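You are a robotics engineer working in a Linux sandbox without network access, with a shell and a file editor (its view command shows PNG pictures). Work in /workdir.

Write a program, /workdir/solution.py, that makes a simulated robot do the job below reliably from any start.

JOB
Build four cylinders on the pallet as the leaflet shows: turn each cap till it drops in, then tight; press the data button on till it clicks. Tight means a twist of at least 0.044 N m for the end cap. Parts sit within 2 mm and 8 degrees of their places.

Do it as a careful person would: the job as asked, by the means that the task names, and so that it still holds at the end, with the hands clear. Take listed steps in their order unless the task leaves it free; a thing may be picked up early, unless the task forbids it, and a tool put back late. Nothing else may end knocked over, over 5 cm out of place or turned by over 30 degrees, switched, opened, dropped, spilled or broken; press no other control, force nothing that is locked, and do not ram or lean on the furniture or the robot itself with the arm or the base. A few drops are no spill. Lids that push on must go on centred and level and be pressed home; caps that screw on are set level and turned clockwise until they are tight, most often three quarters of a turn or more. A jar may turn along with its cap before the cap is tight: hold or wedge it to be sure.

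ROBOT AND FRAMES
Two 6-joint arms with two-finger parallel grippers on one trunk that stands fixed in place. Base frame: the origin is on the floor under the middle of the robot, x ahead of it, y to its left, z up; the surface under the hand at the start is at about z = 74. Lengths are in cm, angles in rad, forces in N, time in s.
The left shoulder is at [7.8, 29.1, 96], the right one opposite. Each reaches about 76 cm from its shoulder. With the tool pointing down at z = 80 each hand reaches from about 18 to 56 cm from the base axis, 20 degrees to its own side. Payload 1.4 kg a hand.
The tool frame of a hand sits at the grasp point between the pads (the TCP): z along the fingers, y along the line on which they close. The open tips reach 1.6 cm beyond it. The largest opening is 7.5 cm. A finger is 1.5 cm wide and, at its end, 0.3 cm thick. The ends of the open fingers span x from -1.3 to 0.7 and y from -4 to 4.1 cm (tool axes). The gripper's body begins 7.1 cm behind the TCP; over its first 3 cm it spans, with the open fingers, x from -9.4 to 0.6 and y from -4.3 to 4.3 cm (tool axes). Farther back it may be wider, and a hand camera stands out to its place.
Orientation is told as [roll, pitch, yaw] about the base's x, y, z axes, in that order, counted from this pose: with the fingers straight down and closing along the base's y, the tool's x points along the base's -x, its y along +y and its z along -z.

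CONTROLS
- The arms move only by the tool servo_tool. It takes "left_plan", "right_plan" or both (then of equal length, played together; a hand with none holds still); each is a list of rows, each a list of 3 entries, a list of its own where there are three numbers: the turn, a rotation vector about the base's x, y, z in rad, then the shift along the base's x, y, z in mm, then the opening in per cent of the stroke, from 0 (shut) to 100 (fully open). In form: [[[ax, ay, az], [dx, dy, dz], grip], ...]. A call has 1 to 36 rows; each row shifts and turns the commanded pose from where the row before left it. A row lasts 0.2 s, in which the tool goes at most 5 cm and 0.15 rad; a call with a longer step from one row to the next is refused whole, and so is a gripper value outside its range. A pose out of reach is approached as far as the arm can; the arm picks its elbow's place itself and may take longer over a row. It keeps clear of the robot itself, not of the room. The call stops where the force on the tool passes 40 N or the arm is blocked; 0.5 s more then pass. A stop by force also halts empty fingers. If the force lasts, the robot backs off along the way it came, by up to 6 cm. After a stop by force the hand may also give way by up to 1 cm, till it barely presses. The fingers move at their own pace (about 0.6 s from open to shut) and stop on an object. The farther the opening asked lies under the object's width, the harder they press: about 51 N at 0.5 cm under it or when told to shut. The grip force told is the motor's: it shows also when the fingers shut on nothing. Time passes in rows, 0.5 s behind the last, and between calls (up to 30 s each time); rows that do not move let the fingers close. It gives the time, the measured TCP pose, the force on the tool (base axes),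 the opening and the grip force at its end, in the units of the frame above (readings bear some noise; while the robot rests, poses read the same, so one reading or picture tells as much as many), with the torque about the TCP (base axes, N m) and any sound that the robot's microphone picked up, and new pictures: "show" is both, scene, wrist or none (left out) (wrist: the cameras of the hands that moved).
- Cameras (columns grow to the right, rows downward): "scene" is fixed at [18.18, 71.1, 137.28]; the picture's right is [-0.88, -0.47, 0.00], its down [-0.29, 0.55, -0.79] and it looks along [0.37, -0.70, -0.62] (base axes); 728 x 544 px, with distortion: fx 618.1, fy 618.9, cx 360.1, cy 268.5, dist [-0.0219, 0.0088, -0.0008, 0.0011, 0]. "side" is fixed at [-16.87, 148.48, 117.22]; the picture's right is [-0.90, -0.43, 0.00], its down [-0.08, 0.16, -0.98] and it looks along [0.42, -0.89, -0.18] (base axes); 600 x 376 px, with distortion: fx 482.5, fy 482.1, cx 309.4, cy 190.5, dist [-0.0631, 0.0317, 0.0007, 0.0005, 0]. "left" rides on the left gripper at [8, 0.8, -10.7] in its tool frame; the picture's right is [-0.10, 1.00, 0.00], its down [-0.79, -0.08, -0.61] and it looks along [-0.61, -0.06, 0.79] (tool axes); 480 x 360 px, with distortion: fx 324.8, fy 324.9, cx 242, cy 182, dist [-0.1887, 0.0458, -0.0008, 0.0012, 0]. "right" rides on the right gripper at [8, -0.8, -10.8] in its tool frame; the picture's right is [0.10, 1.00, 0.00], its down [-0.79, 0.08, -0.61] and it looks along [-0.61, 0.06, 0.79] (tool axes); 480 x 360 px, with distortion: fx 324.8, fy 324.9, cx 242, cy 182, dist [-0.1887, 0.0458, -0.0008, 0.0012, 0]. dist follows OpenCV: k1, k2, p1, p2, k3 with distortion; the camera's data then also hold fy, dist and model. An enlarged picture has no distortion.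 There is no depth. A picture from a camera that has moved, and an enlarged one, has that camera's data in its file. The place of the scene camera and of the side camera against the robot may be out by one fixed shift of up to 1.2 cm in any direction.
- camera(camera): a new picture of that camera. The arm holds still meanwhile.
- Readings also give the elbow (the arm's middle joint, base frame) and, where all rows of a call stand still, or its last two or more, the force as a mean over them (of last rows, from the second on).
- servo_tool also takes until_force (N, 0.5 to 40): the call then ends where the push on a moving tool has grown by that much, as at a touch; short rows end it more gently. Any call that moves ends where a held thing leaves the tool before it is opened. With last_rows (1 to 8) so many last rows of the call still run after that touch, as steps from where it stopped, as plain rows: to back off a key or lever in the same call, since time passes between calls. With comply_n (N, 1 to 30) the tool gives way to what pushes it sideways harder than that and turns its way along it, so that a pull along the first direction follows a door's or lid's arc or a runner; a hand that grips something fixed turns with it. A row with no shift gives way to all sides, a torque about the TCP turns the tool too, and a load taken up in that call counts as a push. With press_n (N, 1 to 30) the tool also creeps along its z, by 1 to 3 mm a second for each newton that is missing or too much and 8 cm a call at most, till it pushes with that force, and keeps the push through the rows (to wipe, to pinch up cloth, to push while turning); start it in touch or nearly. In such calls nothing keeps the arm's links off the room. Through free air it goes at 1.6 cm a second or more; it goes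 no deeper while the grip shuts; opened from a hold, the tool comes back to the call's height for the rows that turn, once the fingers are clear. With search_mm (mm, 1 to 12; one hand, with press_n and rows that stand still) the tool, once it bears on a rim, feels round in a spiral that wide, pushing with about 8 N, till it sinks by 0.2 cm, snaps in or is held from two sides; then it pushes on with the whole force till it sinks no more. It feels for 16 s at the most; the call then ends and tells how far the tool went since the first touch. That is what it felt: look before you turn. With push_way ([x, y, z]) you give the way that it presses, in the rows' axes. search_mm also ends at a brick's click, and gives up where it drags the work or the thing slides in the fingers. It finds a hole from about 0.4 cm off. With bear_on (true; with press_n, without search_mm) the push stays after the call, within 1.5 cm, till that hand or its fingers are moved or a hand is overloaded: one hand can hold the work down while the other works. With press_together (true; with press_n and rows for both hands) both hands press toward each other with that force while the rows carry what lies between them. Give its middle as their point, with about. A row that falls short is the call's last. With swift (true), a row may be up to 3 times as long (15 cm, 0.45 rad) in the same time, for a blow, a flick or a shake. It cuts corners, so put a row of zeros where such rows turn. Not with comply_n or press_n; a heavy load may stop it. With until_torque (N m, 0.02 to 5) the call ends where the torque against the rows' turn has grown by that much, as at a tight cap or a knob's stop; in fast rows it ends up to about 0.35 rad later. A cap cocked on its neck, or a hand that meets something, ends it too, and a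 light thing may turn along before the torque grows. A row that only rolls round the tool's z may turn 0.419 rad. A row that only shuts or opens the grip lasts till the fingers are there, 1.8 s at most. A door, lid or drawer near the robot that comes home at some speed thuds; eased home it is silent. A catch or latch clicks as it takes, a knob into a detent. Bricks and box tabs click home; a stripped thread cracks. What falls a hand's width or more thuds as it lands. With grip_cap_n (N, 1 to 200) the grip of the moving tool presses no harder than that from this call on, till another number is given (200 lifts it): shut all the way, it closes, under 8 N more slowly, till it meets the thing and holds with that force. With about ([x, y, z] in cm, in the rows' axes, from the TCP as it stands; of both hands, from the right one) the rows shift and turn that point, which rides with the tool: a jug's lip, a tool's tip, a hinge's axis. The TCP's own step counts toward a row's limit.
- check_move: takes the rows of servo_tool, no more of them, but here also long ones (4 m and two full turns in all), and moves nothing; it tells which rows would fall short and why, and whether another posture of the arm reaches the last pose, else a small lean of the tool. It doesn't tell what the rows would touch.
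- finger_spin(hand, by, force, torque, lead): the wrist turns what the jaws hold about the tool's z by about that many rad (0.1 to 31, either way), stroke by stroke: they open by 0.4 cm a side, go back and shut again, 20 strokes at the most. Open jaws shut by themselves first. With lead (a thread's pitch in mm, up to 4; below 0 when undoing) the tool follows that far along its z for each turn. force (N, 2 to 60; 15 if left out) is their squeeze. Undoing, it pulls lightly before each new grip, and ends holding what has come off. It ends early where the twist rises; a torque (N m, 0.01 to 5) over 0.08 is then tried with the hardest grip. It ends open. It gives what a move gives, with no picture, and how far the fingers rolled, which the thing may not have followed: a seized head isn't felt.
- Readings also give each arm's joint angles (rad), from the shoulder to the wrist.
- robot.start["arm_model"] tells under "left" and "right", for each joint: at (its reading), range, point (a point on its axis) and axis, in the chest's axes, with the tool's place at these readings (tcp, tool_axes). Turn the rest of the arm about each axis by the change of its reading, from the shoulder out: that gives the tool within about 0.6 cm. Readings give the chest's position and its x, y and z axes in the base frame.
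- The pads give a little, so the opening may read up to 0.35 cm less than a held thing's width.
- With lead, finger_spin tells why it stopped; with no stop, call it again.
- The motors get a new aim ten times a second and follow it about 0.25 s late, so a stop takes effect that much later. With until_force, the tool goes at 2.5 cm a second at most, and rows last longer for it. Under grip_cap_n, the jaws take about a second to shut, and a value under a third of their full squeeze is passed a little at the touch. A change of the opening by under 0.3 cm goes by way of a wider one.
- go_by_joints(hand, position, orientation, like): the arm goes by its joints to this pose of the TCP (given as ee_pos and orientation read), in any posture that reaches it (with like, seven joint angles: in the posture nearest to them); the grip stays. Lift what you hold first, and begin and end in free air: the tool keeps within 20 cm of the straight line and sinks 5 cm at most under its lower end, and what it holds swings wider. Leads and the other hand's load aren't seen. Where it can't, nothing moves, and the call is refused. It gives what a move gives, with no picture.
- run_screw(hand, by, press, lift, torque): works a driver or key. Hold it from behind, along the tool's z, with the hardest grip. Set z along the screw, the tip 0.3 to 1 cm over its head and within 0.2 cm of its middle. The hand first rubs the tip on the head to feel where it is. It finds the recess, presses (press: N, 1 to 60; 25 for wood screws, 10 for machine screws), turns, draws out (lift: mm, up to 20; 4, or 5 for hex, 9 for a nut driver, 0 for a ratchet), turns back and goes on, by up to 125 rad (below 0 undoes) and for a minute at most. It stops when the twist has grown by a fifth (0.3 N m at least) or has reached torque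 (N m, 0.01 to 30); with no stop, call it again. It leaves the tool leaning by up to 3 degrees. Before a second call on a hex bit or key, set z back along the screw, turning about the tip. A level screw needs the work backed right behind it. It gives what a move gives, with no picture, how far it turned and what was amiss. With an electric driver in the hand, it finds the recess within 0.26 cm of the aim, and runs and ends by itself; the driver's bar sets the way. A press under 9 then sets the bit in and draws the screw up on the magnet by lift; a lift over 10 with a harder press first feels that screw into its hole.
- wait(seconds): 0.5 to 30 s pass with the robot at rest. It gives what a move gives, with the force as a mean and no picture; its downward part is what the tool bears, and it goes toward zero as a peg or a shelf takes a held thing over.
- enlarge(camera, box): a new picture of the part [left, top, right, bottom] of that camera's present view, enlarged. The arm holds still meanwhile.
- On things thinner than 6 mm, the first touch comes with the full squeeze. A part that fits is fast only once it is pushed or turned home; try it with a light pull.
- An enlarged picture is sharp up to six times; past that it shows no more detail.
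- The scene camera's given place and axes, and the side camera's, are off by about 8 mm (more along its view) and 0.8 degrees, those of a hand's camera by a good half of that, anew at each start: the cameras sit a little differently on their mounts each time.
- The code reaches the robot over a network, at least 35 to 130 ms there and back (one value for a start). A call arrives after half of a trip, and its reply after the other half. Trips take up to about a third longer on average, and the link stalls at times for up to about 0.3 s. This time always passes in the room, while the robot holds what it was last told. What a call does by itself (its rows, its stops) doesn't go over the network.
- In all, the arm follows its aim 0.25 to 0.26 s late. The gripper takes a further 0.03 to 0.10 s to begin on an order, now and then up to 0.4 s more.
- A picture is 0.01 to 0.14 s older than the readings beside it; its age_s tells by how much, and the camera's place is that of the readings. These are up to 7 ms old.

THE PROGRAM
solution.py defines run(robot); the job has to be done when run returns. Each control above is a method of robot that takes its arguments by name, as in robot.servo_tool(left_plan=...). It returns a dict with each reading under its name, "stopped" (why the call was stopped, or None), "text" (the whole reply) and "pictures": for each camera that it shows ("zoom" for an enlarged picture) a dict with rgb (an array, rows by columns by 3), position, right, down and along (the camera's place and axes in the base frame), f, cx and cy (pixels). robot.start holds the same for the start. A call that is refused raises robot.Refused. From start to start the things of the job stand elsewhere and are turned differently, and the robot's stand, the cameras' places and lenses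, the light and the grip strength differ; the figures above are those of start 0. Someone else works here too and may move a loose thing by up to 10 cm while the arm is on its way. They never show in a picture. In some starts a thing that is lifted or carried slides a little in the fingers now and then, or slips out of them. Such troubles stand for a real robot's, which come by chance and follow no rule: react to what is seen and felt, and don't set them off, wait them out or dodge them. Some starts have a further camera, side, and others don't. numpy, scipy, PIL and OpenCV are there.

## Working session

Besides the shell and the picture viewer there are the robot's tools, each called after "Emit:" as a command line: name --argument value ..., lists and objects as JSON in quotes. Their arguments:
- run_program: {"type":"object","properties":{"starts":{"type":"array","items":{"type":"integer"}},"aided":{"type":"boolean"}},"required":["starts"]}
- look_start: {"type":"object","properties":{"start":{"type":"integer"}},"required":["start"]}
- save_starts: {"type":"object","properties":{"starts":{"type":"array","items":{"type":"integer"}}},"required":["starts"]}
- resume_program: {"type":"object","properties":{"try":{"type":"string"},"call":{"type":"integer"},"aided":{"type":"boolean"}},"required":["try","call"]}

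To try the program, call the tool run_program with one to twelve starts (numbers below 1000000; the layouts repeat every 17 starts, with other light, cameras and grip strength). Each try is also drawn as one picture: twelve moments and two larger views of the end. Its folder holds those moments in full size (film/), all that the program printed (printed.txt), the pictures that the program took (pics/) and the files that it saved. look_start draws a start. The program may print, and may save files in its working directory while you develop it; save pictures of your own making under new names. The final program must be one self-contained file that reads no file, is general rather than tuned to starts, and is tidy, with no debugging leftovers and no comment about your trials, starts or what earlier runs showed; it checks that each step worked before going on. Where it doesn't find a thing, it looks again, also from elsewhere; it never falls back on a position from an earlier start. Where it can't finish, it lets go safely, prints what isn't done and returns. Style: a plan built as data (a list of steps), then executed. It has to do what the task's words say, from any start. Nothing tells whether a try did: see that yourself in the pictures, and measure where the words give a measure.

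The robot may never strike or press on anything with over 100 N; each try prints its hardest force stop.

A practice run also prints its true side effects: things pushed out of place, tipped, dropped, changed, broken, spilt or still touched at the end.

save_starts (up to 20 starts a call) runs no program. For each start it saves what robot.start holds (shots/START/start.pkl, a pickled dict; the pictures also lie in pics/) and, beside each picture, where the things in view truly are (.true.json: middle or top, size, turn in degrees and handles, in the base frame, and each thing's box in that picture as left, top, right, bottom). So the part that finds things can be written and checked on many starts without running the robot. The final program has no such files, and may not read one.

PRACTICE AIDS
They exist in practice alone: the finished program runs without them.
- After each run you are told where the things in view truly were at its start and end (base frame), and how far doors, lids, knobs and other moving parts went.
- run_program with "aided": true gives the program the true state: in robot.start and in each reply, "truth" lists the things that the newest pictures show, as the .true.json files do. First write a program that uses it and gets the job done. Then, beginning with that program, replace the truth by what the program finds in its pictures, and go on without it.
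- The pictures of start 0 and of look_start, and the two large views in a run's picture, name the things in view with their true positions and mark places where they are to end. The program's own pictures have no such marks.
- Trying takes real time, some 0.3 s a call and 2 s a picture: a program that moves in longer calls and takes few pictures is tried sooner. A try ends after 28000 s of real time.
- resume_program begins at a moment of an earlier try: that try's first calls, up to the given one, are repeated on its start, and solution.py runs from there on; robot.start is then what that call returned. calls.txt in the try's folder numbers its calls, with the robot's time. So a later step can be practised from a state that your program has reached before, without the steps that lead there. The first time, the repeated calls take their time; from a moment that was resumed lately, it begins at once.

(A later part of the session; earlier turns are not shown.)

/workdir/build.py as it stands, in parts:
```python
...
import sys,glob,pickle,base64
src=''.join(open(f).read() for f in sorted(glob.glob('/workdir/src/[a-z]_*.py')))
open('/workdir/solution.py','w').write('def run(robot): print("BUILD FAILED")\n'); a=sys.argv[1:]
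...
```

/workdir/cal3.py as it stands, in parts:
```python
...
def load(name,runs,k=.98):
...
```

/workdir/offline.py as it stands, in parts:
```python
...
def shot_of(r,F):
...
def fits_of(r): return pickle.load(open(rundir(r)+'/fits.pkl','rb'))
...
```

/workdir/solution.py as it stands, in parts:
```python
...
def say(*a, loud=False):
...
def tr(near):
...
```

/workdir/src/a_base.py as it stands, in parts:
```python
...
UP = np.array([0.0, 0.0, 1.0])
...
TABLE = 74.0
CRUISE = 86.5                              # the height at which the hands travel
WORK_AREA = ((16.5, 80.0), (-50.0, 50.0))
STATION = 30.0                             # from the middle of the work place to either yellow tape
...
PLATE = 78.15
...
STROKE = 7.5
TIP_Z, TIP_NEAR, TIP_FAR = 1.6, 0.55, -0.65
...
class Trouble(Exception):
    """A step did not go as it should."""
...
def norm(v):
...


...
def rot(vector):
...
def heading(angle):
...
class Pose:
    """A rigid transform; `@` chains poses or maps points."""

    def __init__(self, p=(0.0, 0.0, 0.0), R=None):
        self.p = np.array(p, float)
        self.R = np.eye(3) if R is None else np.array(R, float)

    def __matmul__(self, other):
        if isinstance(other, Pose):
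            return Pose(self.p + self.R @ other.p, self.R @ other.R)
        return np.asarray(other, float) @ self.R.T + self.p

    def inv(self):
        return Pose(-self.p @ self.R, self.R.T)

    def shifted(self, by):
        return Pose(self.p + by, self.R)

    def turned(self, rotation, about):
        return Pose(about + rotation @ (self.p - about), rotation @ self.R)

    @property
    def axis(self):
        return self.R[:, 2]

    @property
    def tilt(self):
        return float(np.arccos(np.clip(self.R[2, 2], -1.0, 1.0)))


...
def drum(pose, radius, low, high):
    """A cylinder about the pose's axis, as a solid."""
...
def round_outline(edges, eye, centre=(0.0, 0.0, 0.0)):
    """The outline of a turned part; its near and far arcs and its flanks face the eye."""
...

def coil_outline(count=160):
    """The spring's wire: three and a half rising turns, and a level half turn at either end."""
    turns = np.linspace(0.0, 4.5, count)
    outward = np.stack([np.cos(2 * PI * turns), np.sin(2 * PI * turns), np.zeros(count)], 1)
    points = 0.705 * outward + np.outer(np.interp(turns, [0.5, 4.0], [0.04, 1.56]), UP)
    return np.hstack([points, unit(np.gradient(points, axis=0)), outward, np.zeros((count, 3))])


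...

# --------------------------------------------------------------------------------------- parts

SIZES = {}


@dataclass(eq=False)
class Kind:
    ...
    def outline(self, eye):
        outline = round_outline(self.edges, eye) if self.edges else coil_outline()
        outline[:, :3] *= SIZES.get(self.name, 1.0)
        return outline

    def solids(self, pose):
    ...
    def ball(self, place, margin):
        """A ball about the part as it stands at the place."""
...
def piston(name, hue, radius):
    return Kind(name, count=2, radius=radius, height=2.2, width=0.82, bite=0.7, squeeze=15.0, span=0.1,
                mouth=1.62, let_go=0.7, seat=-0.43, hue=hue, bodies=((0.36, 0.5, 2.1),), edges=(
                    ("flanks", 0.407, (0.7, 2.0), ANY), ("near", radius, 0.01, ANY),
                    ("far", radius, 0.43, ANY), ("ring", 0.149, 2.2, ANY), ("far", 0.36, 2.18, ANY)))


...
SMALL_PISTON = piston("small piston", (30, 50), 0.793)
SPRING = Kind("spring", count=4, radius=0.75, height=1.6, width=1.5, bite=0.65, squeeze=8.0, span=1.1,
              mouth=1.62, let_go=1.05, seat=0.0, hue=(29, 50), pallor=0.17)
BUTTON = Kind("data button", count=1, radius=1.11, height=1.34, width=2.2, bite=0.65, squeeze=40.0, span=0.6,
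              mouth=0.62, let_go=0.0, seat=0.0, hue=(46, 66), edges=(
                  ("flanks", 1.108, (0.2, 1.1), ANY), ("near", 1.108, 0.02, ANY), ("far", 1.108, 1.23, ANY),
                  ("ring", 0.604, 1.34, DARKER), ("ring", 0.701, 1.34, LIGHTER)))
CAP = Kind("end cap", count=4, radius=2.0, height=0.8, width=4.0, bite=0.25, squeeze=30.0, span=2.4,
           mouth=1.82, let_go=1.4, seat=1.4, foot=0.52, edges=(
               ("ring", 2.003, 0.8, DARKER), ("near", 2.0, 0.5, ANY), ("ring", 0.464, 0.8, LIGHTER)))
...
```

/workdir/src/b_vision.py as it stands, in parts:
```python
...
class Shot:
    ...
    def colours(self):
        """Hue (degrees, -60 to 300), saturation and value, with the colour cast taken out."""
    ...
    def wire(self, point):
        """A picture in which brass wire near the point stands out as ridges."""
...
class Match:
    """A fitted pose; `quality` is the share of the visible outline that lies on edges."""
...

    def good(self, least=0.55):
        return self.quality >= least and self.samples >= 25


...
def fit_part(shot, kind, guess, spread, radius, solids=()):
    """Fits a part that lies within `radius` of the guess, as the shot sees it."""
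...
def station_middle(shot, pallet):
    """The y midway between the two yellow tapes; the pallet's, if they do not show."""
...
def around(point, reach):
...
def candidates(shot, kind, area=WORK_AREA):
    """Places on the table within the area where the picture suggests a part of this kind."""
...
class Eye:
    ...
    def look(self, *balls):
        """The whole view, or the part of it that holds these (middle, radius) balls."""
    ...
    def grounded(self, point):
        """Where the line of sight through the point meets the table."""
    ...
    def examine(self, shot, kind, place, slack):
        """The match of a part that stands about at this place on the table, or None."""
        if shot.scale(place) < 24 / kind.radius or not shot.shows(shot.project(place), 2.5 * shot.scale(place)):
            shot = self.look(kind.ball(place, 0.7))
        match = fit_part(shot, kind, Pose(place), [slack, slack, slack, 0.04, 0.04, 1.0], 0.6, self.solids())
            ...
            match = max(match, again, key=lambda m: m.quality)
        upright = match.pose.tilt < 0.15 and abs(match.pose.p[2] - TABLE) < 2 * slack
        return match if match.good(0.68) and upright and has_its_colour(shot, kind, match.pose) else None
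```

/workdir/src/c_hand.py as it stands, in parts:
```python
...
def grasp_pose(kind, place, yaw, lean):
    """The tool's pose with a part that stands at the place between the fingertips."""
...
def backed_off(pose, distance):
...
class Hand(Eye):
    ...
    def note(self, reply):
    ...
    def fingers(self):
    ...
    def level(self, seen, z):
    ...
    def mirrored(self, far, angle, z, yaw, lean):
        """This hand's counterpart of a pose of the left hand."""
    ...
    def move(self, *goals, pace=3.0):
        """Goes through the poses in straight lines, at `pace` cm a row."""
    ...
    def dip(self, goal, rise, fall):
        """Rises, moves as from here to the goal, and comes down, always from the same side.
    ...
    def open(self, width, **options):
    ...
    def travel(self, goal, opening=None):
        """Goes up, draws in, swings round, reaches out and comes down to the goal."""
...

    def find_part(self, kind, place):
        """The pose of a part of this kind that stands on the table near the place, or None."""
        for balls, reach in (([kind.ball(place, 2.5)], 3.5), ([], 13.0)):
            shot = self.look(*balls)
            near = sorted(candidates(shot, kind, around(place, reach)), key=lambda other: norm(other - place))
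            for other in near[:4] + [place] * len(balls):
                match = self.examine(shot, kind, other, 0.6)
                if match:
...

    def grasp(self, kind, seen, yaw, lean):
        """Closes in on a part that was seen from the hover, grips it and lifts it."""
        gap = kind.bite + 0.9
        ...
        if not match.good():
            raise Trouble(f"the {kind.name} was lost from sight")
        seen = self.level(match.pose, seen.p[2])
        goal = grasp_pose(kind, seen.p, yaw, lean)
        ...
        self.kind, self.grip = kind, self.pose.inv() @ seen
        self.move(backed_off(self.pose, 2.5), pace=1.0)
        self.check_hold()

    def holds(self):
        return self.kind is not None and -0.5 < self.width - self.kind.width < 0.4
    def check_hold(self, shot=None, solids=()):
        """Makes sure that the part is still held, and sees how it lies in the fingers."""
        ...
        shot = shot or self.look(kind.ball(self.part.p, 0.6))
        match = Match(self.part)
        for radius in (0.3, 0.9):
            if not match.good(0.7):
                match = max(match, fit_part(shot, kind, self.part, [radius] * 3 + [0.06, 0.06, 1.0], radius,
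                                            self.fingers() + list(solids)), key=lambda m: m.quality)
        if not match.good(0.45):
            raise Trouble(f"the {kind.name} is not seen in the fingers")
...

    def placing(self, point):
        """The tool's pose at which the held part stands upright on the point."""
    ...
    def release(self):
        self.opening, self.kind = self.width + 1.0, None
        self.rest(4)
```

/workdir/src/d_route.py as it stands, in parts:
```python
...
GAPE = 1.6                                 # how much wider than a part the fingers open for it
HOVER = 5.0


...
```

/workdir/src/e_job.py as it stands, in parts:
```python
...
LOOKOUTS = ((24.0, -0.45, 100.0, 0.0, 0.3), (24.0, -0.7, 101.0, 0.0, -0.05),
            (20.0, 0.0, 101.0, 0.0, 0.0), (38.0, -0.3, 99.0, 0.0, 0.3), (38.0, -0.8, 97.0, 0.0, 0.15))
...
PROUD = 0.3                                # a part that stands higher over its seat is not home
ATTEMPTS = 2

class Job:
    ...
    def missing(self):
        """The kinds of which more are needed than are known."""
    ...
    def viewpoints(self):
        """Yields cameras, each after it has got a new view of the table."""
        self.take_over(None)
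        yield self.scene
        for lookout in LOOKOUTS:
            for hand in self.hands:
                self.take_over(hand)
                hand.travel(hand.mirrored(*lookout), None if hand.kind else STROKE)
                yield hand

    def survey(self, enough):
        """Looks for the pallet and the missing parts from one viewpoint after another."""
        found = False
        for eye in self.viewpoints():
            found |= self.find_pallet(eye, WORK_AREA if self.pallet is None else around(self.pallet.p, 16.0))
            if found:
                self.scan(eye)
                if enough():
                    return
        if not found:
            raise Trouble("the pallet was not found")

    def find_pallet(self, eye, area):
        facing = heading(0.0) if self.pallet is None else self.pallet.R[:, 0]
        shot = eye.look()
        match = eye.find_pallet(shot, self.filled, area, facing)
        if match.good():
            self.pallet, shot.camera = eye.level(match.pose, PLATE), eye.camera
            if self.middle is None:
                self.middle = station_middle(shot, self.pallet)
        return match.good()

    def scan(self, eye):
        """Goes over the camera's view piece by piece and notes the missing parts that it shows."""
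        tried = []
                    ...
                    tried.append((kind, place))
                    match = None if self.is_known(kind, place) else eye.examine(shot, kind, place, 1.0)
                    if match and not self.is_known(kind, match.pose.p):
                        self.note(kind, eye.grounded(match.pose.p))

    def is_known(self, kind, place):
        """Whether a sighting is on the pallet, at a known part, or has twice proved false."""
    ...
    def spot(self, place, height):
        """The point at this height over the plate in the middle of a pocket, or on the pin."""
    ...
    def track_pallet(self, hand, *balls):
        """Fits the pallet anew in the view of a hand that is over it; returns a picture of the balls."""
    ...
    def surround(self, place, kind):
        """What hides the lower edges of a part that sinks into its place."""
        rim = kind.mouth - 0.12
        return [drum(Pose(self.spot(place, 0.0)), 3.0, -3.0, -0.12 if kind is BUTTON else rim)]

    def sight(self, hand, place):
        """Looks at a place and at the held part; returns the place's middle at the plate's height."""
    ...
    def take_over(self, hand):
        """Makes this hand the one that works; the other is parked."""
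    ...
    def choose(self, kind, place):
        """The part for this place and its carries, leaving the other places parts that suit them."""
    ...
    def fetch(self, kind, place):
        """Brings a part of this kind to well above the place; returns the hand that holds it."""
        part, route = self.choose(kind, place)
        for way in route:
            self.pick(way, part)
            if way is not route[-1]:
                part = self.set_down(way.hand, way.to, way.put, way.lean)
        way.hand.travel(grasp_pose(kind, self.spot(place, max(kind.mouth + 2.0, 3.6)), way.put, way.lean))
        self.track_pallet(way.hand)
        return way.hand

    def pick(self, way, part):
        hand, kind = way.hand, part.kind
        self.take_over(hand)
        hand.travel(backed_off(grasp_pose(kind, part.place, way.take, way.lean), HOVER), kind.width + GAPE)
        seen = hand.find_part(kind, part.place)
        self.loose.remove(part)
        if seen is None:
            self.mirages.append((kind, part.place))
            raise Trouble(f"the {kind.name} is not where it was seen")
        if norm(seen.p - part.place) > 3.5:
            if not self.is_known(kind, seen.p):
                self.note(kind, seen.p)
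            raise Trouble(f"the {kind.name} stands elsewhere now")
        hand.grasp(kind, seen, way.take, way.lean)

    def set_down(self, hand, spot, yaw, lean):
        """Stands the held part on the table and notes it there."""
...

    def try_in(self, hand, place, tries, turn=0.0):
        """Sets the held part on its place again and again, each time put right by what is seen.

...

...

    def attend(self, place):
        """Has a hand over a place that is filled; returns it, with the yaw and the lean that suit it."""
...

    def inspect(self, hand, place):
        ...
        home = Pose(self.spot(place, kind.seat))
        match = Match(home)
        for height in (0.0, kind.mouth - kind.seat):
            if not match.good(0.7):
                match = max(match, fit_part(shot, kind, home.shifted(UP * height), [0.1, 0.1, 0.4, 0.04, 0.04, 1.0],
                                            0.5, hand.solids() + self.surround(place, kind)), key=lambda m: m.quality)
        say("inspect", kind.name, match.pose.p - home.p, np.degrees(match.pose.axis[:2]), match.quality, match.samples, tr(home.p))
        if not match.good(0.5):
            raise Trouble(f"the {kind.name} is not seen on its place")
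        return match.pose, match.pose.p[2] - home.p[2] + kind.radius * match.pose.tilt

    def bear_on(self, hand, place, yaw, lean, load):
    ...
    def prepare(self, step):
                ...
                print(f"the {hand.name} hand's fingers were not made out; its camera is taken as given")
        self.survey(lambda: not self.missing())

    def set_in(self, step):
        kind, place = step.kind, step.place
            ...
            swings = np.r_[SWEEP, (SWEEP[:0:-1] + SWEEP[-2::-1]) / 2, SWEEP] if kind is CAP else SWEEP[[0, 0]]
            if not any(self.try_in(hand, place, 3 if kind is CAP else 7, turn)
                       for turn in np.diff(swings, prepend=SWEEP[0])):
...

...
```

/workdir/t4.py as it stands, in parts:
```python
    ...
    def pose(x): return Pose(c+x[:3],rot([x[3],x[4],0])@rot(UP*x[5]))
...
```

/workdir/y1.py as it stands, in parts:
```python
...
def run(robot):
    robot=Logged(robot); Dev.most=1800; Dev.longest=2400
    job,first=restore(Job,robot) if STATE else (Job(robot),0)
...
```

View /workdir/m.png

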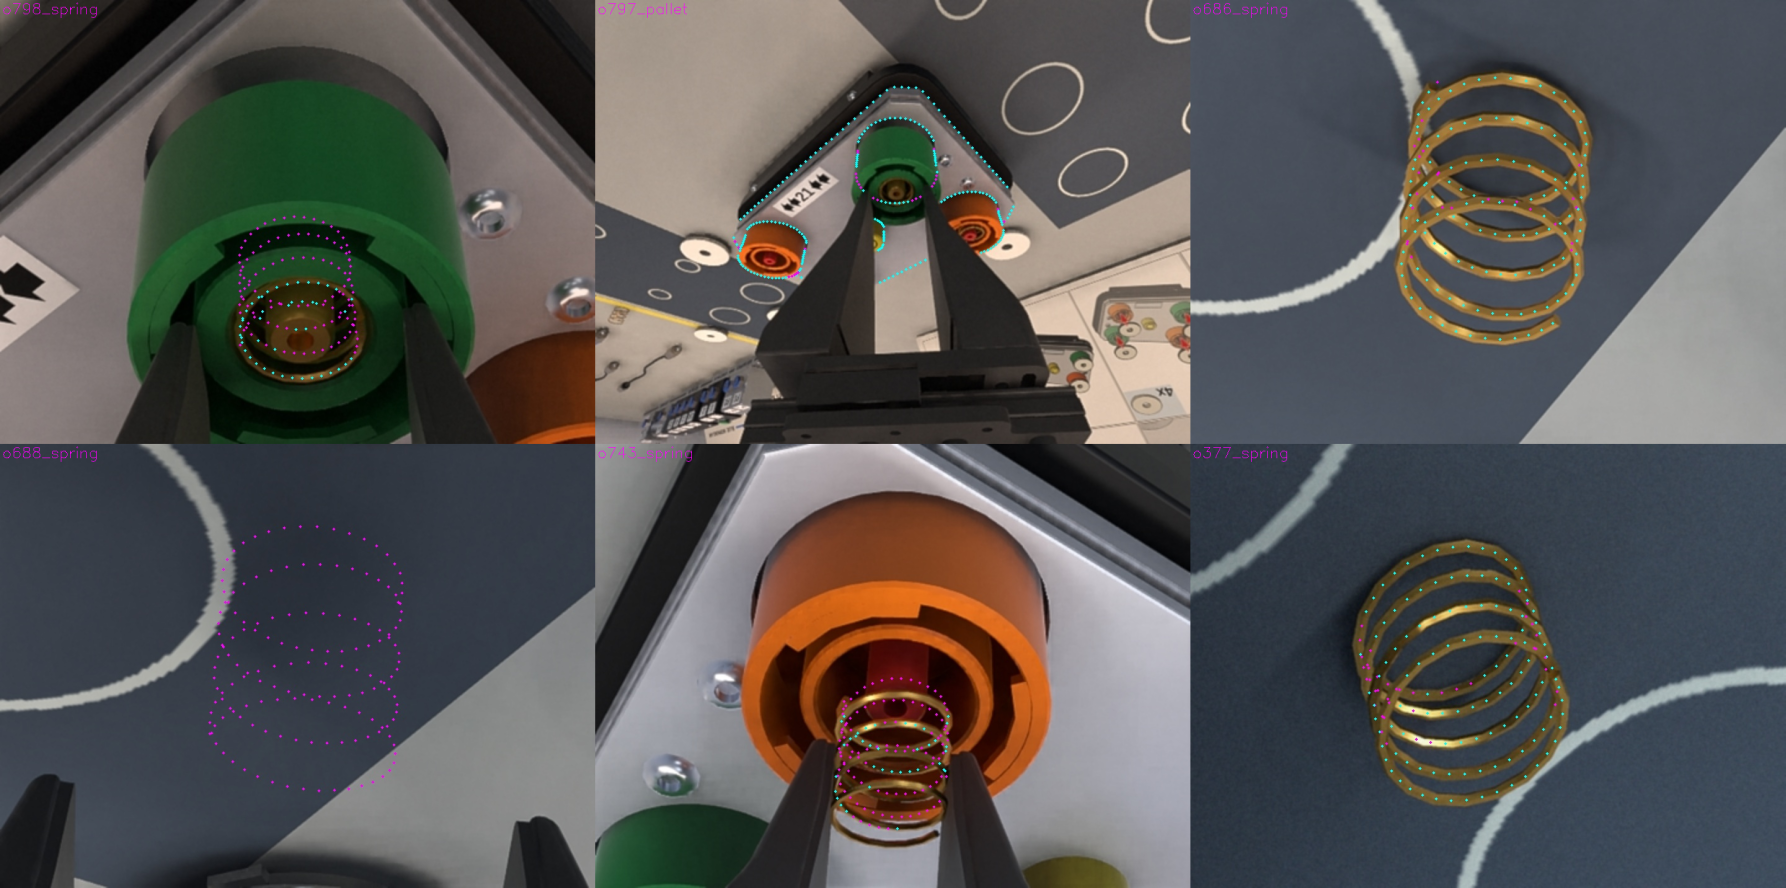

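```bash
cd /workdir && awk '/STEP 1 /{exit} {print}' runs/031_start3/log.txt | grep -E ' d \[|level|pallet|q 0\.[6-9]' | cut -c1-140 | awk 'NR>6' | head -70; grep -h 'pallet \[' runs/031_start3/log.txt | grep -v fit; python3 - <<'E'
import json
T=json.load(open('/workdir/shots/3/pics/000_scene.true.json')) if 0 else None
import glob
f=glob.glob('/workdir/shots/3/**/*scene*.true.json',recursive=True)[0]; T=json.load(open(f)); T=T['things'] if isinstance(T,dict) else T
print([(t['name'],t['centre'][:2]) for t in T])
E
```

```text
[9 12s]     r 2 d [0.0,0.0,0.0] w [0.0,0.0,0.0] -> [22.17,-39.84,99.95] F [0.1,-0.2,-0.5] T [-0.01,0.02,-0.01] g 1.99 0.1  
[12 12s]   fit 12 pallet [41.05,-1.75,74.96] moved [-1.1,1.3,-3.19] yaw -2.71 tilt [-0.0,0.1] q 1.0 330
[12 12s]   fit 12 pallet [41.05,-1.75,74.94] moved [-0.01,0.01,-0.02] yaw -2.71 tilt [-0.0,0.1] q 1.0 330
[12 12s]   fit 12 pallet [41.05,-1.75,74.94] moved [-0.0,0.0,-0.0] yaw -2.71 tilt [-0.0,0.1] q 1.0 330
[14 12s]   fit 14 data button [61.44,-6.79,74.2] moved [0.09,-0.14,0.2] tilt [-0.2,0.0] q 0.98 109
[14 12s]   fit 13 wide-bore barrel [40.56,22.49,74.23] moved [0.16,-0.28,0.23] tilt [-0.0,0.1] q 0.95 171
[15 12s]   fit 15 wide-bore barrel [58.81,16.98,74.64] moved [0.27,-0.42,0.64] tilt [-0.2,-0.0] q 0.97 171
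[15 12s]   fit 13 narrow-bore barrel [38.89,12.98,74.25] moved [0.18,-0.29,0.25] tilt [-0.2,0.2] q 0.95 168
[15 12s]   fit 13 narrow-bore barrel [52.52,15.43,74.37] moved [0.15,-0.37,0.37] tilt [-0.3,0.4] q 0.96 168
[17 12s]   fit 17 large piston [30.84,-9.7,73.28] moved [-0.61,0.43,-0.72] tilt [-0.2,0.1] q 0.98 80
[18 12s]   fit 18 small piston [32.42,20.46,73.77] moved [-0.26,0.41,-0.23] tilt [0.1,-0.1] q 0.96 76
[19 12s]   fit 19 small piston [30.71,-3.28,73.61] moved [-0.43,0.37,-0.39] tilt [0.0,-0.1] q 0.99 76
[20 12s]   fit 20 small piston [26.95,-17.38,73.6] moved [-0.59,0.27,-0.4] tilt [1.3,-0.8] q 0.61 77
[20 12s]   fit 20 small piston [26.6,-17.23,72.96] moved [-0.35,0.15,-0.64] tilt [1.4,-0.5] q 0.63 76
[21 12s]   fit 21 spring [27.77,-17.81,75.13] moved [0.83,-0.38,1.13] tilt [-0.5,-0.0] q 0.75 160
[21 12s]   fit 21 spring [27.91,-17.87,75.41] moved [0.14,-0.06,0.28] tilt [-0.4,-0.0] q 0.76 160
[25 12s]   fit 13 end cap [35.53,-18.03,74.09] moved [0.13,0.11,0.09] tilt [0.6,-0.4] q 0.85 102
[25 12s]   fit 13 end cap [54.45,1.72,73.86] moved [0.05,-0.03,-0.14] tilt [0.4,-0.9] q 0.88 102
[39 12s]   fit 38 end cap [47.77,-25.02,74.18] moved [0.07,0.12,0.18] tilt [0.7,-0.5] q 0.94 101
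[47 12s]   fit 47 spring [33.98,-37.83,75.6] moved [0.96,-0.05,1.6] tilt [-0.5,0.1] q 0.66 160
[47 12s]   fit 47 spring [34.31,-37.83,76.35] moved [0.34,-0.0,0.75] tilt [-0.5,-0.1] q 0.68 160
[49 12s]   fit 46 end cap [43.62,-36.8,74.06] moved [0.12,-0.05,0.06] tilt [1.0,-0.3] q 0.92 101
[54 35s]     l 12 d [5.5,-20.4,-0.0] w [-0.01,-0.11,-0.75] -> [27.56,19.62,99.89] F [-1.2,0.2,-1.3] T [-0.05,0.01,-0.01] g 7.46 0.1  
[56 35s]   fit 56 pallet [42.73,-5.3,79.47] moved [-0.91,1.35,1.32] yaw -2.59 tilt [-2.3,1.8] q 1.0 277
[56 35s]   fit 56 pallet [42.73,-5.3,79.47] moved [-0.0,0.0,0.0] yaw -2.59 tilt [-2.3,1.8] q 1.0 277
[56 35s]   fit 56 pallet [42.73,-5.3,79.47] moved [-0.0,0.0,0.0] yaw -2.59 tilt [-2.3,1.8] q 1.0 277
[56 35s]   level l q [0.443,-0.232,0.0,1.946,1.127,1.564,0.002] skew [-0.6,2.89,0.16] sag 0.05 P
[58 35s]   fit 58 spring [60.21,-16.12,74.38] moved [-0.14,0.04,0.38] tilt [-0.2,0.1] q 0.92 104
[93 50s]     l 12 d [-5.43,20.4,0.03] w [0.0,0.06,0.74] -> [22.27,39.98,99.97] F [-0.5,-1.1,-0.9] T [0.05,0.03,0.01] g 7.46 0.1  
[94 53s]     r 12 d [5.4,20.3,0.04] w [0.01,-0.11,0.75] -> [27.42,-19.69,99.97] F [-0.9,-0.8,-1.1] T [0.01,0.0,-0.01] g 7.5 0.0  
[96 53s]   fit 96 pallet [40.91,-3.24,76.77] moved [0.95,1.04,-1.38] yaw 0.04 tilt [1.8,1.0] q 0.99 324
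[96 53s]   fit 96 pallet [40.92,-3.24,76.77] moved [0.0,0.0,-0.0] yaw 0.05 tilt [1.8,1.0] q 0.99 324
[96 53s]   fit 96 pallet [40.92,-3.24,76.77] moved [0.0,0.0,-0.0] yaw 0.05 tilt [1.8,1.0] q 0.99 324
[96 53s]   level r q [0.447,-0.234,0.0,1.943,1.136,1.564,-0.007] skew [-0.12,-2.05,0.03] sag 0.65 P
[98 53s]   fit 98 spring [55.91,-14.39,74.59] moved [-0.43,-0.09,0.59] tilt [-0.4,-0.0] q 0.92 160
[108 59s]     r 12 d [-5.15,-20.24,-0.64] w [-0.03,0.13,-0.75] -> [22.37,-39.92,99.36] F [-0.9,0.4,-1.3] T [-0.06,-0.03,-0.05] g 7.5 0.0  
[109 62s]     l 11 d [2.08,-25.43,0.98] w [0.04,0.23,-0.99] -> [24.2,14.54,100.93] F [-1.1,2.2,-1.8] T [-0.01,-0.02,0.01] g 7.46 0.1  
[111 62s]   fit 111 pallet [41.19,-4.95,77.7] moved [0.41,-0.37,-0.45] yaw -2.75 tilt [0.5,0.3] q 1.0 330
[111 62s]   fit 111 pallet [41.19,-4.95,77.7] moved [0.0,-0.0,-0.0] yaw -2.75 tilt [0.5,0.3] q 1.0 330
[111 62s]   fit 111 pallet [41.19,-4.95,77.7] moved [0.0,-0.0,-0.0] yaw -2.75 tilt [0.5,0.3] q 1.0 330
[111 62s]   level l q [0.693,0.042,0.0,1.667,1.431,1.553,0.002] skew [-1.18,2.72,0.15] sag 0.47 P
[151 78s]     l 11 d [-2.0,25.47,-1.42] w [-0.05,-0.22,1.0] -> [22.31,39.97,99.54] F [0.5,-1.8,-0.9] T [-0.01,0.04,0.0] g 7.46 0.0  
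[152 81s]     r 11 d [1.98,25.39,0.99] w [-0.04,0.23,1.0] -> [24.34,-14.41,100.21] F [-1.5,-0.7,-2.5] T [0.01,-0.02,0.0] g 7.5 0.1  
[154 81s]   fit 154 pallet [41.46,-2.83,78.44] moved [-0.12,-0.16,0.29] yaw 0.13 tilt [0.8,-0.7] q 1.0 297
[154 81s]   fit 154 pallet [41.46,-2.83,78.44] moved [-0.0,-0.0,0.0] yaw 0.13 tilt [0.8,-0.7] q 1.0 297
[154 81s]   fit 154 pallet [41.46,-2.83,78.44] moved [0.0,0.0,-0.0] yaw 0.13 tilt [0.8,-0.7] q 1.0 297
[154 81s]   level r q [0.702,0.122,0.0,1.625,1.477,1.567,0.0] skew [0.91,-2.25,0.09] sag 0.25 P
[170 89s]     r 11 d [-2.07,-25.45,-0.49] w [0.05,-0.21,-1.0] -> [22.25,-40.06,99.86] F [3.4,-0.8,1.7] T [-0.02,0.07,-0.09] g 7.5 0.0  
[171 90s]     l 6 d [3.68,-9.96,0.99] w [-0.03,0.17,-0.3] -> [26.04,29.95,100.39] F [-1.3,-0.3,-1.9] T [-0.07,-0.04,0.0] g 7.46 0.0  
[173 90s]   fit 173 pallet [41.55,-3.69,77.53] moved [0.47,-0.65,-0.62] yaw -2.82 tilt [0.2,-0.9] q 1.0 223
[173 90s]   fit 173 pallet [41.56,-3.69,77.53] moved [0.0,-0.0,-0.0] yaw -2.82 tilt [0.2,-0.9] q 1.0 223
[173 90s]   fit 173 pallet [41.56,-3.69,77.53] moved [0.0,-0.0,-0.0] yaw -2.82 tilt [0.2,-0.9] q 1.0 223
[173 90s]   level l q [-0.021,-0.154,0.0,1.864,1.374,1.539,-0.012] skew [-0.31,2.49,0.13] sag 0.51 P
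[207 104s]     l 6 d [-3.9,10.03,-0.94] w [0.05,-0.17,0.3] -> [22.13,40.07,99.62] F [1.0,0.5,0.9] T [-0.01,0.04,-0.02] g 7.46 0.1  
[208 106s]     r 6 d [3.74,10.07,0.89] w [0.04,0.17,0.3] -> [26.01,-29.79,100.66] F [-1.4,-0.4,-0.4] T [0.05,-0.01,0.0] g 7.5 0.1  
[210 106s]   fit 210 pallet [41.1,-2.66,77.49] moved [0.45,0.74,-0.66] yaw 0.04 tilt [-0.0,0.8] q 0.99 271
[210 106s]   fit 210 pallet [41.1,-2.65,77.49] moved [0.0,0.0,-0.0] yaw 0.04 tilt [-0.0,0.8] q 0.99 271
[210 106s]   fit 210 pallet [41.1,-2.65,77.49] moved [0.0,0.0,-0.0] yaw 0.04 tilt [-0.0,0.8] q 0.99 271
[210 106s]   level r q [-0.014,-0.075,0.0,1.798,1.45,1.538,-0.016] skew [0.1,-2.23,0.08] sag 0.53 P
[224 106s]   fit 224 spring [34.52,-38.56,74.93] moved [-0.38,0.13,0.93] tilt [0.2,-0.2] q 0.78 160
[224 106s]   fit 224 spring [34.51,-38.55,74.96] moved [-0.01,0.01,0.03] tilt [0.1,-0.4] q 0.78 160
[224 106s] pallet [41.09,-2.32,78.15] -6.75 [] dat[61.0,-7.0] wid[40.0,23.0] wid[59.0,17.0] nar[39.0,13.0] nar[52.0,16.0] lar[35.0,25.0] lar
[224 106s] pallet [41.09,-2.32,78.15] -6.75 [] dat[61.0,-7.0] wid[40.0,23.0] wid[59.0,17.0] nar[39.0,13.0] nar[52.0,16.0] lar[35.0,25.0] lar[31.0,-10.0] sma[33.0,20.0] sma[31.0,-3.0] spr[27.0,-18.0] end[35.0,-18.0] end[54.0,2.0] end[48.0,-25.0] end[44.0,-37.0] spr[61.0,-17.0] spr[57.0,-14.0] spr[35.0,-39.0]
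[('workpiece pallet', [41.6, -3.3]), ('wide-bore barrel', [58.8, 15.9]), ('large piston', [35.5, 22.7]), ('coil spring', [60.4, -14.9]), ('narrow-bore barrel', [52.6, 14.1]), ('small piston', [31.6, -5.0]), ('coil spring', [34.4, -39.0]), ('wide-bore barrel', [40.7, 20.9]), ('large piston', [32.0, -11.5]), ('coil spring', [56.0, -15.0]), ('narrow-bore barrel', [39.2, 11.4]), ('small piston', [32.9, 18.4]), ('coil spring', [28.1, -19.0]), ('end cap', [54.8, 0.3]), ('end cap', [48.5, -26.1]), ('end cap', [36.3, -19.4])]
```

```bash
cd /workdir && cat > an3.py <<'E'
exec(open('offline.py').read())
r='031_start5'; F=fits_of(r); f=[x for x in F if x['call']==743 and x['kind']=='spring'][0]; s=shot_of(r,f)
w=s.wire(f['guess'][0]); h,sa,v=s.colours()
g=lambda a:cv2.cvtColor(a.clip(0,255).astype(np.uint8),cv2.COLOR_GRAY2BGR)
ims=[s.rgb.astype(np.uint8)[:,:,::-1],g(128+w*4),g(h*4),g(sa*255)]
cv2.imwrite('m.png',cv2.resize(np.vstack([np.hstack([i[120:,120:360] for i in ims])]),None,fx=2,fy=2))
E
python3 an3.py
```

```text
(no output)
```

View /workdir/m.png

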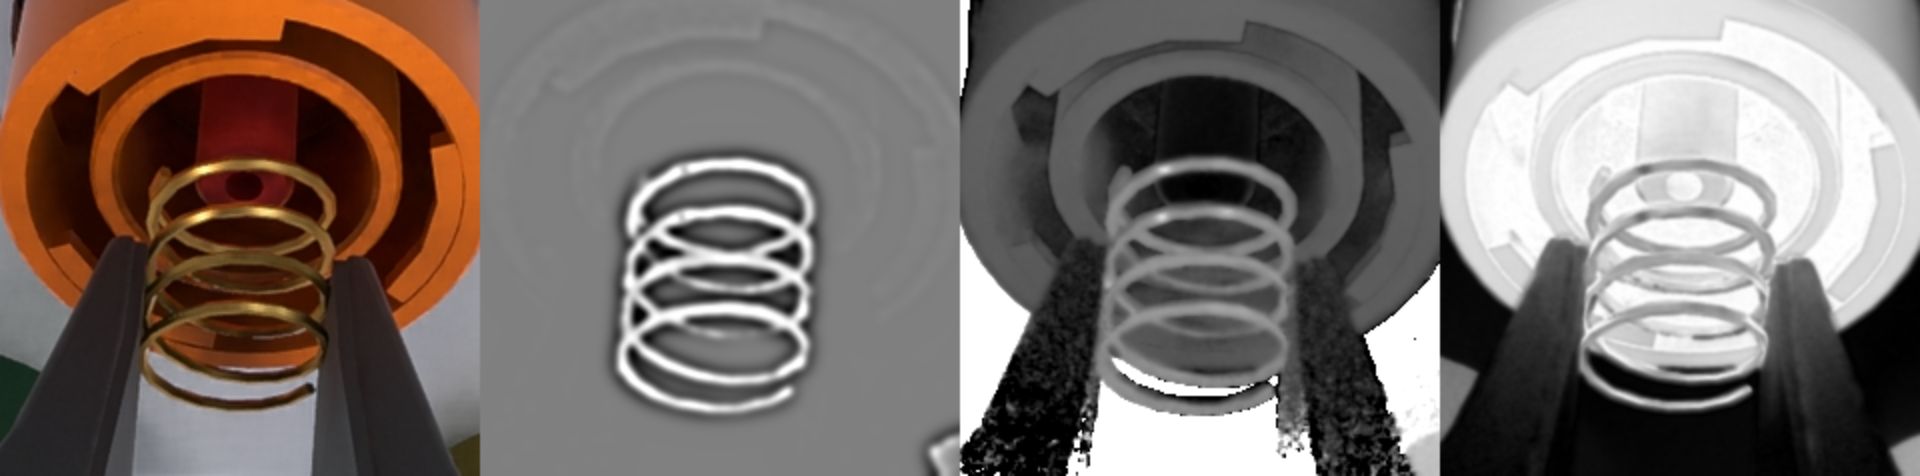

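```bash
cd /workdir && cp -r src src_031 && python3 - <<'E'
import re
def sub(f,a,b):
    s=open(f).read(); assert s.count(a)==1,(f,a,s.count(a)); open(f,'w').write(s.replace(a,b))
A,B,C,D,J=['src/'+x for x in ('a_base.py','b_vision.py','c_hand.py','d_route.py','e_job.py')]
sub(A,'SIZES = {}\n\n\n','')
sub(A,'''        outline = round_outline(self.edges, eye) if self.edges else coil_outline()
        outline[:, :3] *= SIZES.get(self.name, 1.0)
        return outline
''','''        return round_outline(self.edges, eye) if self.edges else coil_outline()
''')
sub(A,'''--- parts

@data''','''--- parts

@data''') if 0 else None
sub(A,'def coil_outline(count=160)','def coil_outline(count=240)')
sub(A,'mouth=1.62, let_go=0.7, seat=-0.43','mouth=1.62, let_go=0.8, seat=-0.43')
sub(A,'bite=0.65, squeeze=8.0, span=1.1,\n              mouth=1.62, let_go=1.05','bite=0.55, squeeze=14.0, span=1.1,\n              mouth=1.78, let_go=1.05')
sub(A,'mouth=1.82, let_go=1.4, seat=1.4','mouth=1.82, let_go=1.2, seat=1.4')
sub(B,'self.samples >= 25','self.samples >= 18')
sub(B,'''    def good(self, least=0.55):''','''    @property
    def weight(self):
        return (self.quality - 0.45) * self.samples

    def good(self, least=0.55):''')
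sub(B,'abs(match.pose.p[2] - TABLE) < 2 * slack','abs(match.pose.p[2] - TABLE) < 3 * slack ** 2 + 0.2')
# check_hold with pivots
sub(C,'''        match = Match(self.part)
        for radius in (0.3, 0.9):
            if not match.good(0.7):
                match = max(match, fit_part(shot, kind, self.part, [radius] * 3 + [0.06, 0.06, 1.0], radius,
                                            self.fingers() + list(solids)), key=lambda m: m.quality)
''','''        match, pinch = Match(self.part), self.pose @ (UP * TIP_Z)
        for radius, pivot in [(0.3, 0.0)] + [(0.9, 0.15 * step) for step in (0, 1, -1, 2, -2, 3, -3)]:
            if not match.good(0.7 if pivot == 0.0 else 0.6):       # it may have slid or pivoted
                guess = self.part.turned(rot(pivot * self.pose.R[:, 1]), pinch)
                match = max(match, fit_part(shot, kind, guess, [radius] * 3 + [0.06, 0.06, 1.0], radius,
                                            self.fingers() + list(solids)), key=lambda m: m.quality)
''')
sub(C,'''        self.opening, self.kind = self.width + 1.0, None
''','''        gap = 0.55 if self.kind is SPRING else 1.0         # wider, the tips could catch in the barrel
        self.opening, self.kind = self.width + gap, None
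''')
sub(C,'''    def find_part(self, kind, place):
        """The pose of a part of this kind that stands on the table near the place, or None."""
        for balls, reach in (([kind.ball(place, 2.5)], 3.5), ([], 13.0)):
            shot = self.look(*balls)
            near = sorted(candidates(shot, kind, around(place, reach)), key=lambda other: norm(other - place))
            for other in near[:4] + [place] * len(balls):
''','''    def find_part(self, kind, place, others=()):
        """The pose of a part of this kind on the table near the place, and not one of the others."""
        for balls, reach in (([kind.ball(place, 2.5)], 3.5), ([], 13.0)):
            shot = self.look(*balls)
            near = [spot for spot in candidates(shot, kind, around(place, reach))
                    if all(norm(spot - other) > min(2.5, norm(spot - place)) for other in others)]
            for other in sorted(near, key=lambda spot: norm(spot - place))[:4] + [place] * len(balls):
''')
sub(C,'''        """Closes in on a part that was seen from the hover, grips it and lifts it."""''','''        """Closes in on a part that was seen from the hover, grips and lifts it; False if it is gone."""''')
sub(C,'''            raise Trouble(f"the {kind.name} was lost from sight")
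''','''            self.move(backed_off(self.pose, HOVER - gap), pace=1.2)
            return False
''')
sub(C,'''        self.move(backed_off(self.pose, 2.5), pace=1.0)
        self.check_hold()
''','''        self.move(backed_off(self.pose, 2.5), pace=1.0)
        self.check_hold()
        return True
''')
sub(D,'HOVER = 5.0\n','')
sub(A,'WORK_AREA = ','HOVER = 5.0                                # the distance from which a part is looked at\nWORK_AREA = ')
# survey
sub(J,'''        self.take_over(None)
        yield self.scene
        for lookout in LOOKOUTS:
            for hand in self.hands:
                self.take_over(hand)
                hand.travel(hand.mirrored(*lookout), None if hand.kind else STROKE)
                yield hand
''','''        for lookout in LOOKOUTS:
            for hand in sorted(self.hands, key=lambda hand: hand is not self.busy):
                self.take_over(hand)
                hand.travel(hand.mirrored(*lookout), None if hand.kind else STROKE)
                yield hand
            if lookout is LOOKOUTS[0]:
                self.take_over(None)
                yield self.scene
''')
sub(J,'''        found = False
        for eye in self.viewpoints():
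            found |= self.find_pallet(eye, WORK_AREA if self.pallet is None else around(self.pallet.p, 16.0))
            if found:
                self.scan(eye)
                if enough():
                    return
        if not found:
''','''        found = False
        for eye in self.viewpoints():
            pallet = self.find_pallet(eye)
            if pallet and not found:
                self.pallet, found = pallet, True
            if found:                      # all cameras' sightings are lined up by the pallet
                self.scan(eye, self.pallet.p - (pallet or self.pallet).p)
                if enough():
                    return
        if not found:
''')
sub(J,'''    def find_pallet(self, eye, area):
        facing = heading(0.0) if self.pallet is None else self.pallet.R[:, 0]
        shot = eye.look()
        match = eye.find_pallet(shot, self.filled, area, facing)
        if match.good():
            self.pallet, shot.camera = eye.level(match.pose, PLATE), eye.camera
            if self.middle is None:
                self.middle = station_middle(shot, self.pallet)
        return match.good()

    def scan(self, eye):
''','''    def find_pallet(self, eye):
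        """The pallet's pose as this camera sees it, or None."""
        area, facing = ((around(self.pallet.p, 16.0), self.pallet.R[:, 0]) if self.pallet
                        else (WORK_AREA, heading(0.0)))
        match = eye.find_pallet(eye.look(), self.filled, area, facing)
        return eye.level(match.pose, PLATE) if match.good() else None

    def scan(self, eye, shift):
''')
sub(J,'''                    match = None if self.is_known(kind, place) else eye.examine(shot, kind, place, 1.0)
                    if match and not self.is_known(kind, match.pose.p):
                        self.note(kind, eye.grounded(match.pose.p))
''','''                    match = None if self.is_known(kind, place + shift) else eye.examine(shot, kind, place, 1.0)
                    if match and not self.is_known(kind, eye.grounded(match.pose.p) + shift):
                        self.note(kind, eye.grounded(match.pose.p) + shift)
''')
sub(J,'''        self.survey(lambda: not self.missing())

    def set_in''','''        pallet = self.find_pallet(self.scene)
        self.middle = station_middle(self.scene.look(), pallet) if pallet else None
        self.survey(lambda: not self.missing())
        self.middle = self.middle + self.pallet.p[1] - pallet.p[1] if pallet else self.pallet.p[1]

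    def set_in''')
sub(J,'''        rim = kind.mouth - 0.12
        return [drum(Pose(self.spot(place, 0.0)), 3.0, -3.0, -0.12 if kind is BUTTON else rim)]
''','''        rim = 1.45 if self.filled[place][:1] not in ([], [kind]) else -0.12
        return [drum(Pose(self.spot(place, 0.0)), 3.0, -3.0, 1.7 if kind is CAP else rim)]
''')
sub(J,'''        part, route = self.choose(kind, place)
        for way in route:
            self.pick(way, part)
            if way is not route[-1]:
                part = self.set_down(way.hand, way.to, way.put, way.lean)
        way.hand.travel(grasp_pose(kind, self.spot(place, max(kind.mouth + 2.0, 3.6)), way.put, way.lean))
        self.track_pallet(way.hand)
        return way.hand

    def pick(self, way, part):
        hand, kind = way.hand, part.kind
        self.take_over(hand)
        hand.travel(backed_off(grasp_pose(kind, part.place, way.take, way.lean), HOVER), kind.width + GAPE)
        seen = hand.find_part(kind, part.place)
        self.loose.remove(part)
        if seen is None:
            self.mirages.append((kind, part.place))
            raise Trouble(f"the {kind.name} is not where it was seen")
        if norm(seen.p - part.place) > 3.5:
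            if not self.is_known(kind, seen.p):
                self.note(kind, seen.p)
            raise Trouble(f"the {kind.name} stands elsewhere now")
        hand.grasp(kind, seen, way.take, way.lean)
''','''        for _ in range(ATTEMPTS + 2):
            part, route = self.choose(kind, place)
            for way in route:
                if not self.pick(way, part):
                    break
                if way is route[-1]:
                    above = self.spot(place, max(kind.mouth + 2.0, 3.6))
                    way.hand.travel(grasp_pose(kind, above, way.put, way.lean))
                    self.track_pallet(way.hand)
                    return way.hand
                part = self.set_down(way.hand, way.to, way.put, way.lean)
        raise Trouble(f"the {kind.name} could not be taken")

    def pick(self, way, part):
        """Takes the part; False if it stands elsewhere now, so that its carry has to be planned anew."""
        hand, kind = way.hand, part.kind
        self.take_over(hand)
        hand.travel(backed_off(grasp_pose(kind, part.place, way.take, way.lean), HOVER), kind.width + GAPE)
        self.loose.remove(part)
        for _ in range(2):
            seen = hand.find_part(kind, part.place, [other.place for other in self.loose if other.kind is kind])
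            if seen and norm(seen.p - part.place) > 3.0:
                self.note(kind, seen.p)
                return False
            if seen and hand.grasp(kind, seen, way.take, way.lean):
                return True
        self.mirages.append((kind, part.place))
        raise Trouble(f"the {kind.name} is not where it was seen")
''')
s=open(J).read(); i=s.index('    def try_in('); j=s.index('    def attend(')
s=s[:i]+'''    def offset(self, hand, place):
        """How far the held part is from just meeting the rim of its place, by a new look."""
        middle = self.sight(hand, place)
        return hand.part.p - middle - UP * hand.kind.mouth

    def try_in(self, hand, place, tries, turn=0.0):
        """Centres the held part just over its place and lowers it, so many times at the most.

        Returns whether it has gone in; if not, it is left clear of the rim.
        """
        kind, clear, swing = hand.kind, 0.4, 1.2
        depth = kind.mouth - kind.let_go
        off, bias, sunk = self.offset(hand, place), np.zeros(3), 0.0
        for _ in range(tries):
            for slack in np.arange(0.07, 0.2, 0.015):
                goal = hand.part.p + (UP * clear - off - bias) * (0.7 if norm((off + bias)[:2]) < 0.15 else 1.0)
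                hand.dip(hand.placing(goal).turned(rot(UP * turn), goal), swing + sunk, swing)
                off, turn, sunk = self.offset(hand, place), 0.0, 0.0
                say("hover", kind.name, off, np.degrees(hand.part.axis[:2]), bias)
                if norm((off + bias)[:2]) < slack and hand.part.tilt < 0.04:
                    break
            sunk = max(off[2] + bias[2] + depth, 0.0)
            hand.move(hand.pose.shifted(-UP * sunk), pace=0.4)
            height = self.offset(hand, place)
            say("peck", kind.name, height, np.degrees(hand.part.axis[:2]), tr(hand.part.p))
            height = height[2]
            if height + bias[2] < -0.4 * depth:
                return True
            if kind is not SPRING:         # resting on the rim, it shows how far off its distance is judged
                ray = hand.part.p - hand.camera.p
                bias = 0.3 * bias - 0.7 * height * ray / ray[2]
        hand.move(hand.pose.shifted(UP * (sunk + 0.9)), pace=0.8)
        return False

    def let_go(self, hand, place):
        """Opens the fingers from the part that has gone in, and draws them away."""
        self.filled[place].append(hand.kind)
        hand.release()
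        hand.move(hand.pose.shifted(UP * 3.0), pace=0.8)

'''+s[j:]
open(J,'w').write(s)
sub(J,'''        match = Match(home)
        for height in (0.0, kind.mouth - kind.seat):
            if not match.good(0.7):
                match = max(match, fit_part(shot, kind, home.shifted(UP * height), [0.1, 0.1, 0.4, 0.04, 0.04, 1.0],
                                            0.5, hand.solids() + self.surround(place, kind)), key=lambda m: m.quality)
''','''        solids = hand.solids() + self.surround(place, kind)
        match = max((fit_part(shot, kind, home.shifted(UP * height), [0.1, 0.1, 0.4, 0.04, 0.04, 1.0], 0.5, solids)
                     for height in np.arange(0.0, kind.mouth - kind.seat + 0.35, 0.7)), key=lambda m: m.weight)
''')
sub(J,'kind.radius * match.pose.tilt\n','kind.radius * max(0.0, match.pose.tilt - 0.03)\n')
sub(J,'3 if kind is CAP else 7, turn','1 if kind is CAP else 4, turn')
sub(J,'ATTEMPTS = 2','ATTEMPTS = 3')
E
sed -n '/--- parts/,/^class Kind/p' src/a_base.py; python3 build.py y1.py && grep -n "ridges\|def hand_points" solution.py | head -3; sed -i 's/Dev.most=1800; Dev.longest=2400/Dev.most=2600; Dev.longest=3300/' y1.py; python3 build.py y1.py
```

```text
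# --------------------------------------------------------------------------------------- parts

@dataclass(eq=False)
class Kind:
368:        """A picture in which brass wire near the point stands out as ridges."""
758:def hand_points(opening, sign):
```

```bash
cd /workdir && python3 - <<'E'
def sub(f,a,b):
    s=open(f).read(); assert s.count(a)==1,(f,a,s.count(a)); open(f,'w').write(s.replace(a,b))
J='src/e_job.py'
sub(J,'''        pallet = self.find_pallet(self.scene)
        self.middle = station_middle(self.scene.look(), pallet) if pallet else None
        self.survey(lambda: not self.missing())
        self.middle = self.middle + self.pallet.p[1] - pallet.p[1] if pallet else self.pallet.p[1]
''','''        self.pallet = self.find_pallet(self.scene)
        aside = station_middle(self.scene.look(), self.pallet) - self.pallet.p[1] if self.pallet else 0.0
        self.survey(lambda: not self.missing())
        self.middle = self.pallet.p[1] + aside
''')
E
cat > ed.py <<'E'
def sub(f,a,b):
    s=open(f).read(); assert s.count(a)==1,(f,a,s.count(a)); open(f,'w').write(s.replace(a,b))
def between(f,a,b,new):
    s=open(f).read(); i=s.index(a); j=s.index(b,i); open(f,'w').write(s[:i]+new+s[j:])
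A,B,C,D,J=['/workdir/src/'+x for x in ('a_base.py','b_vision.py','c_hand.py','d_route.py','e_job.py')]
E
sed -i 's/^LAST=23/LAST=17/' y1.py; python3 build.py y1.py 031_start1 383
```

```text
resume 11
```

Emit:
resume_program --try "031_start1" --call 383 --aided true

```text
start 1: the program ran to its end; ended at 507 s after 80 calls; force stops 0; side effects: none; picture: runs/032_start1/film.png
truly, at the start (base frame, cm): workpiece pallet middle [38.8, 2.5, 76.4], turned 180.0 degrees; wide-bore barrel middle [59.3, 31.4, 75.2], turned 114.0 degrees; large piston middle [27.4, 3.2, 75.1], turned -11.0 degrees; coil spring middle [41.3, -16.9, 74.8], turned -116.0 degrees; narrow-bore barrel middle [49.9, -1.1, 75.2], turned -154.0 degrees; small piston middle [31.2, 21.0, 75.1], turned -62.0 degrees; coil spring middle [24.6, 10.5, 74.8], turned -156.0 degrees; wide-bore barrel middle [39.2, 24.8, 75.2], turned 6.0 degrees; large piston middle [35.5, 16.1, 75.1], turned -171.0 degrees; coil spring middle [52.3, -24.5, 74.8], turned -53.0 degrees; narrow-bore barrel middle [31.3, 35.1, 75.2], turned 41.0 degrees; small piston middle [48.7, 14.5, 75.1], turned -66.0 degrees; coil spring middle [24.4, -4.3, 74.8], turned -3.0 degrees; end cap middle [41.7, -29.7, 74.4], turned 56.0 degrees; end cap middle [25.6, -10.3, 74.4], turned 16.0 degrees; end cap middle [27.9, -26.3, 74.4], turned 64.0 degrees
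truly, at the end (base frame, cm): workpiece pallet middle [38.8, 2.5, 76.4], turned -180.0 degrees; wide-bore barrel middle [42.1, 8.0, 78.7], turned -162.0 degrees; large piston middle [35.5, -3.1, 78.8], turned -35.0 degrees; coil spring middle [41.3, -16.9, 74.8], turned -116.0 degrees; narrow-bore barrel middle [42.1, -3.1, 78.7], turned -123.0 degrees; small piston middle [35.4, 8.0, 78.8], turned -81.0 degrees; coil spring middle [24.6, 10.5, 74.8], turned -156.0 degrees; wide-bore barrel middle [35.5, -3.1, 78.7], turned -33.0 degrees; large piston middle [42.0, 8.1, 78.8], turned -176.0 degrees; coil spring middle [52.3, -24.5, 74.8], turned -53.0 degrees; narrow-bore barrel middle [35.4, 8.0, 78.7], turned 22.0 degrees; small piston middle [42.1, -3.1, 78.8], turned -101.0 degrees; coil spring middle [42.0, 8.0, 79.0], turned 45.0 degrees; end cap middle [41.7, -29.7, 74.4], turned 56.0 degrees; end cap middle [25.6, -10.3, 74.4], turned 16.0 degrees; end cap middle [27.9, -26.3, 74.4], turned 64.0 degrees
spring at pocket 1: the spring does not sit home
spring at pocket 1: the spring does not sit home
spring at pocket 1: the spring does not sit home
[463 507s] GAVE UP 11 spring at pocket 1 the spring does not sit home
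[463 507s] real 433.66 cpu 26.33
```

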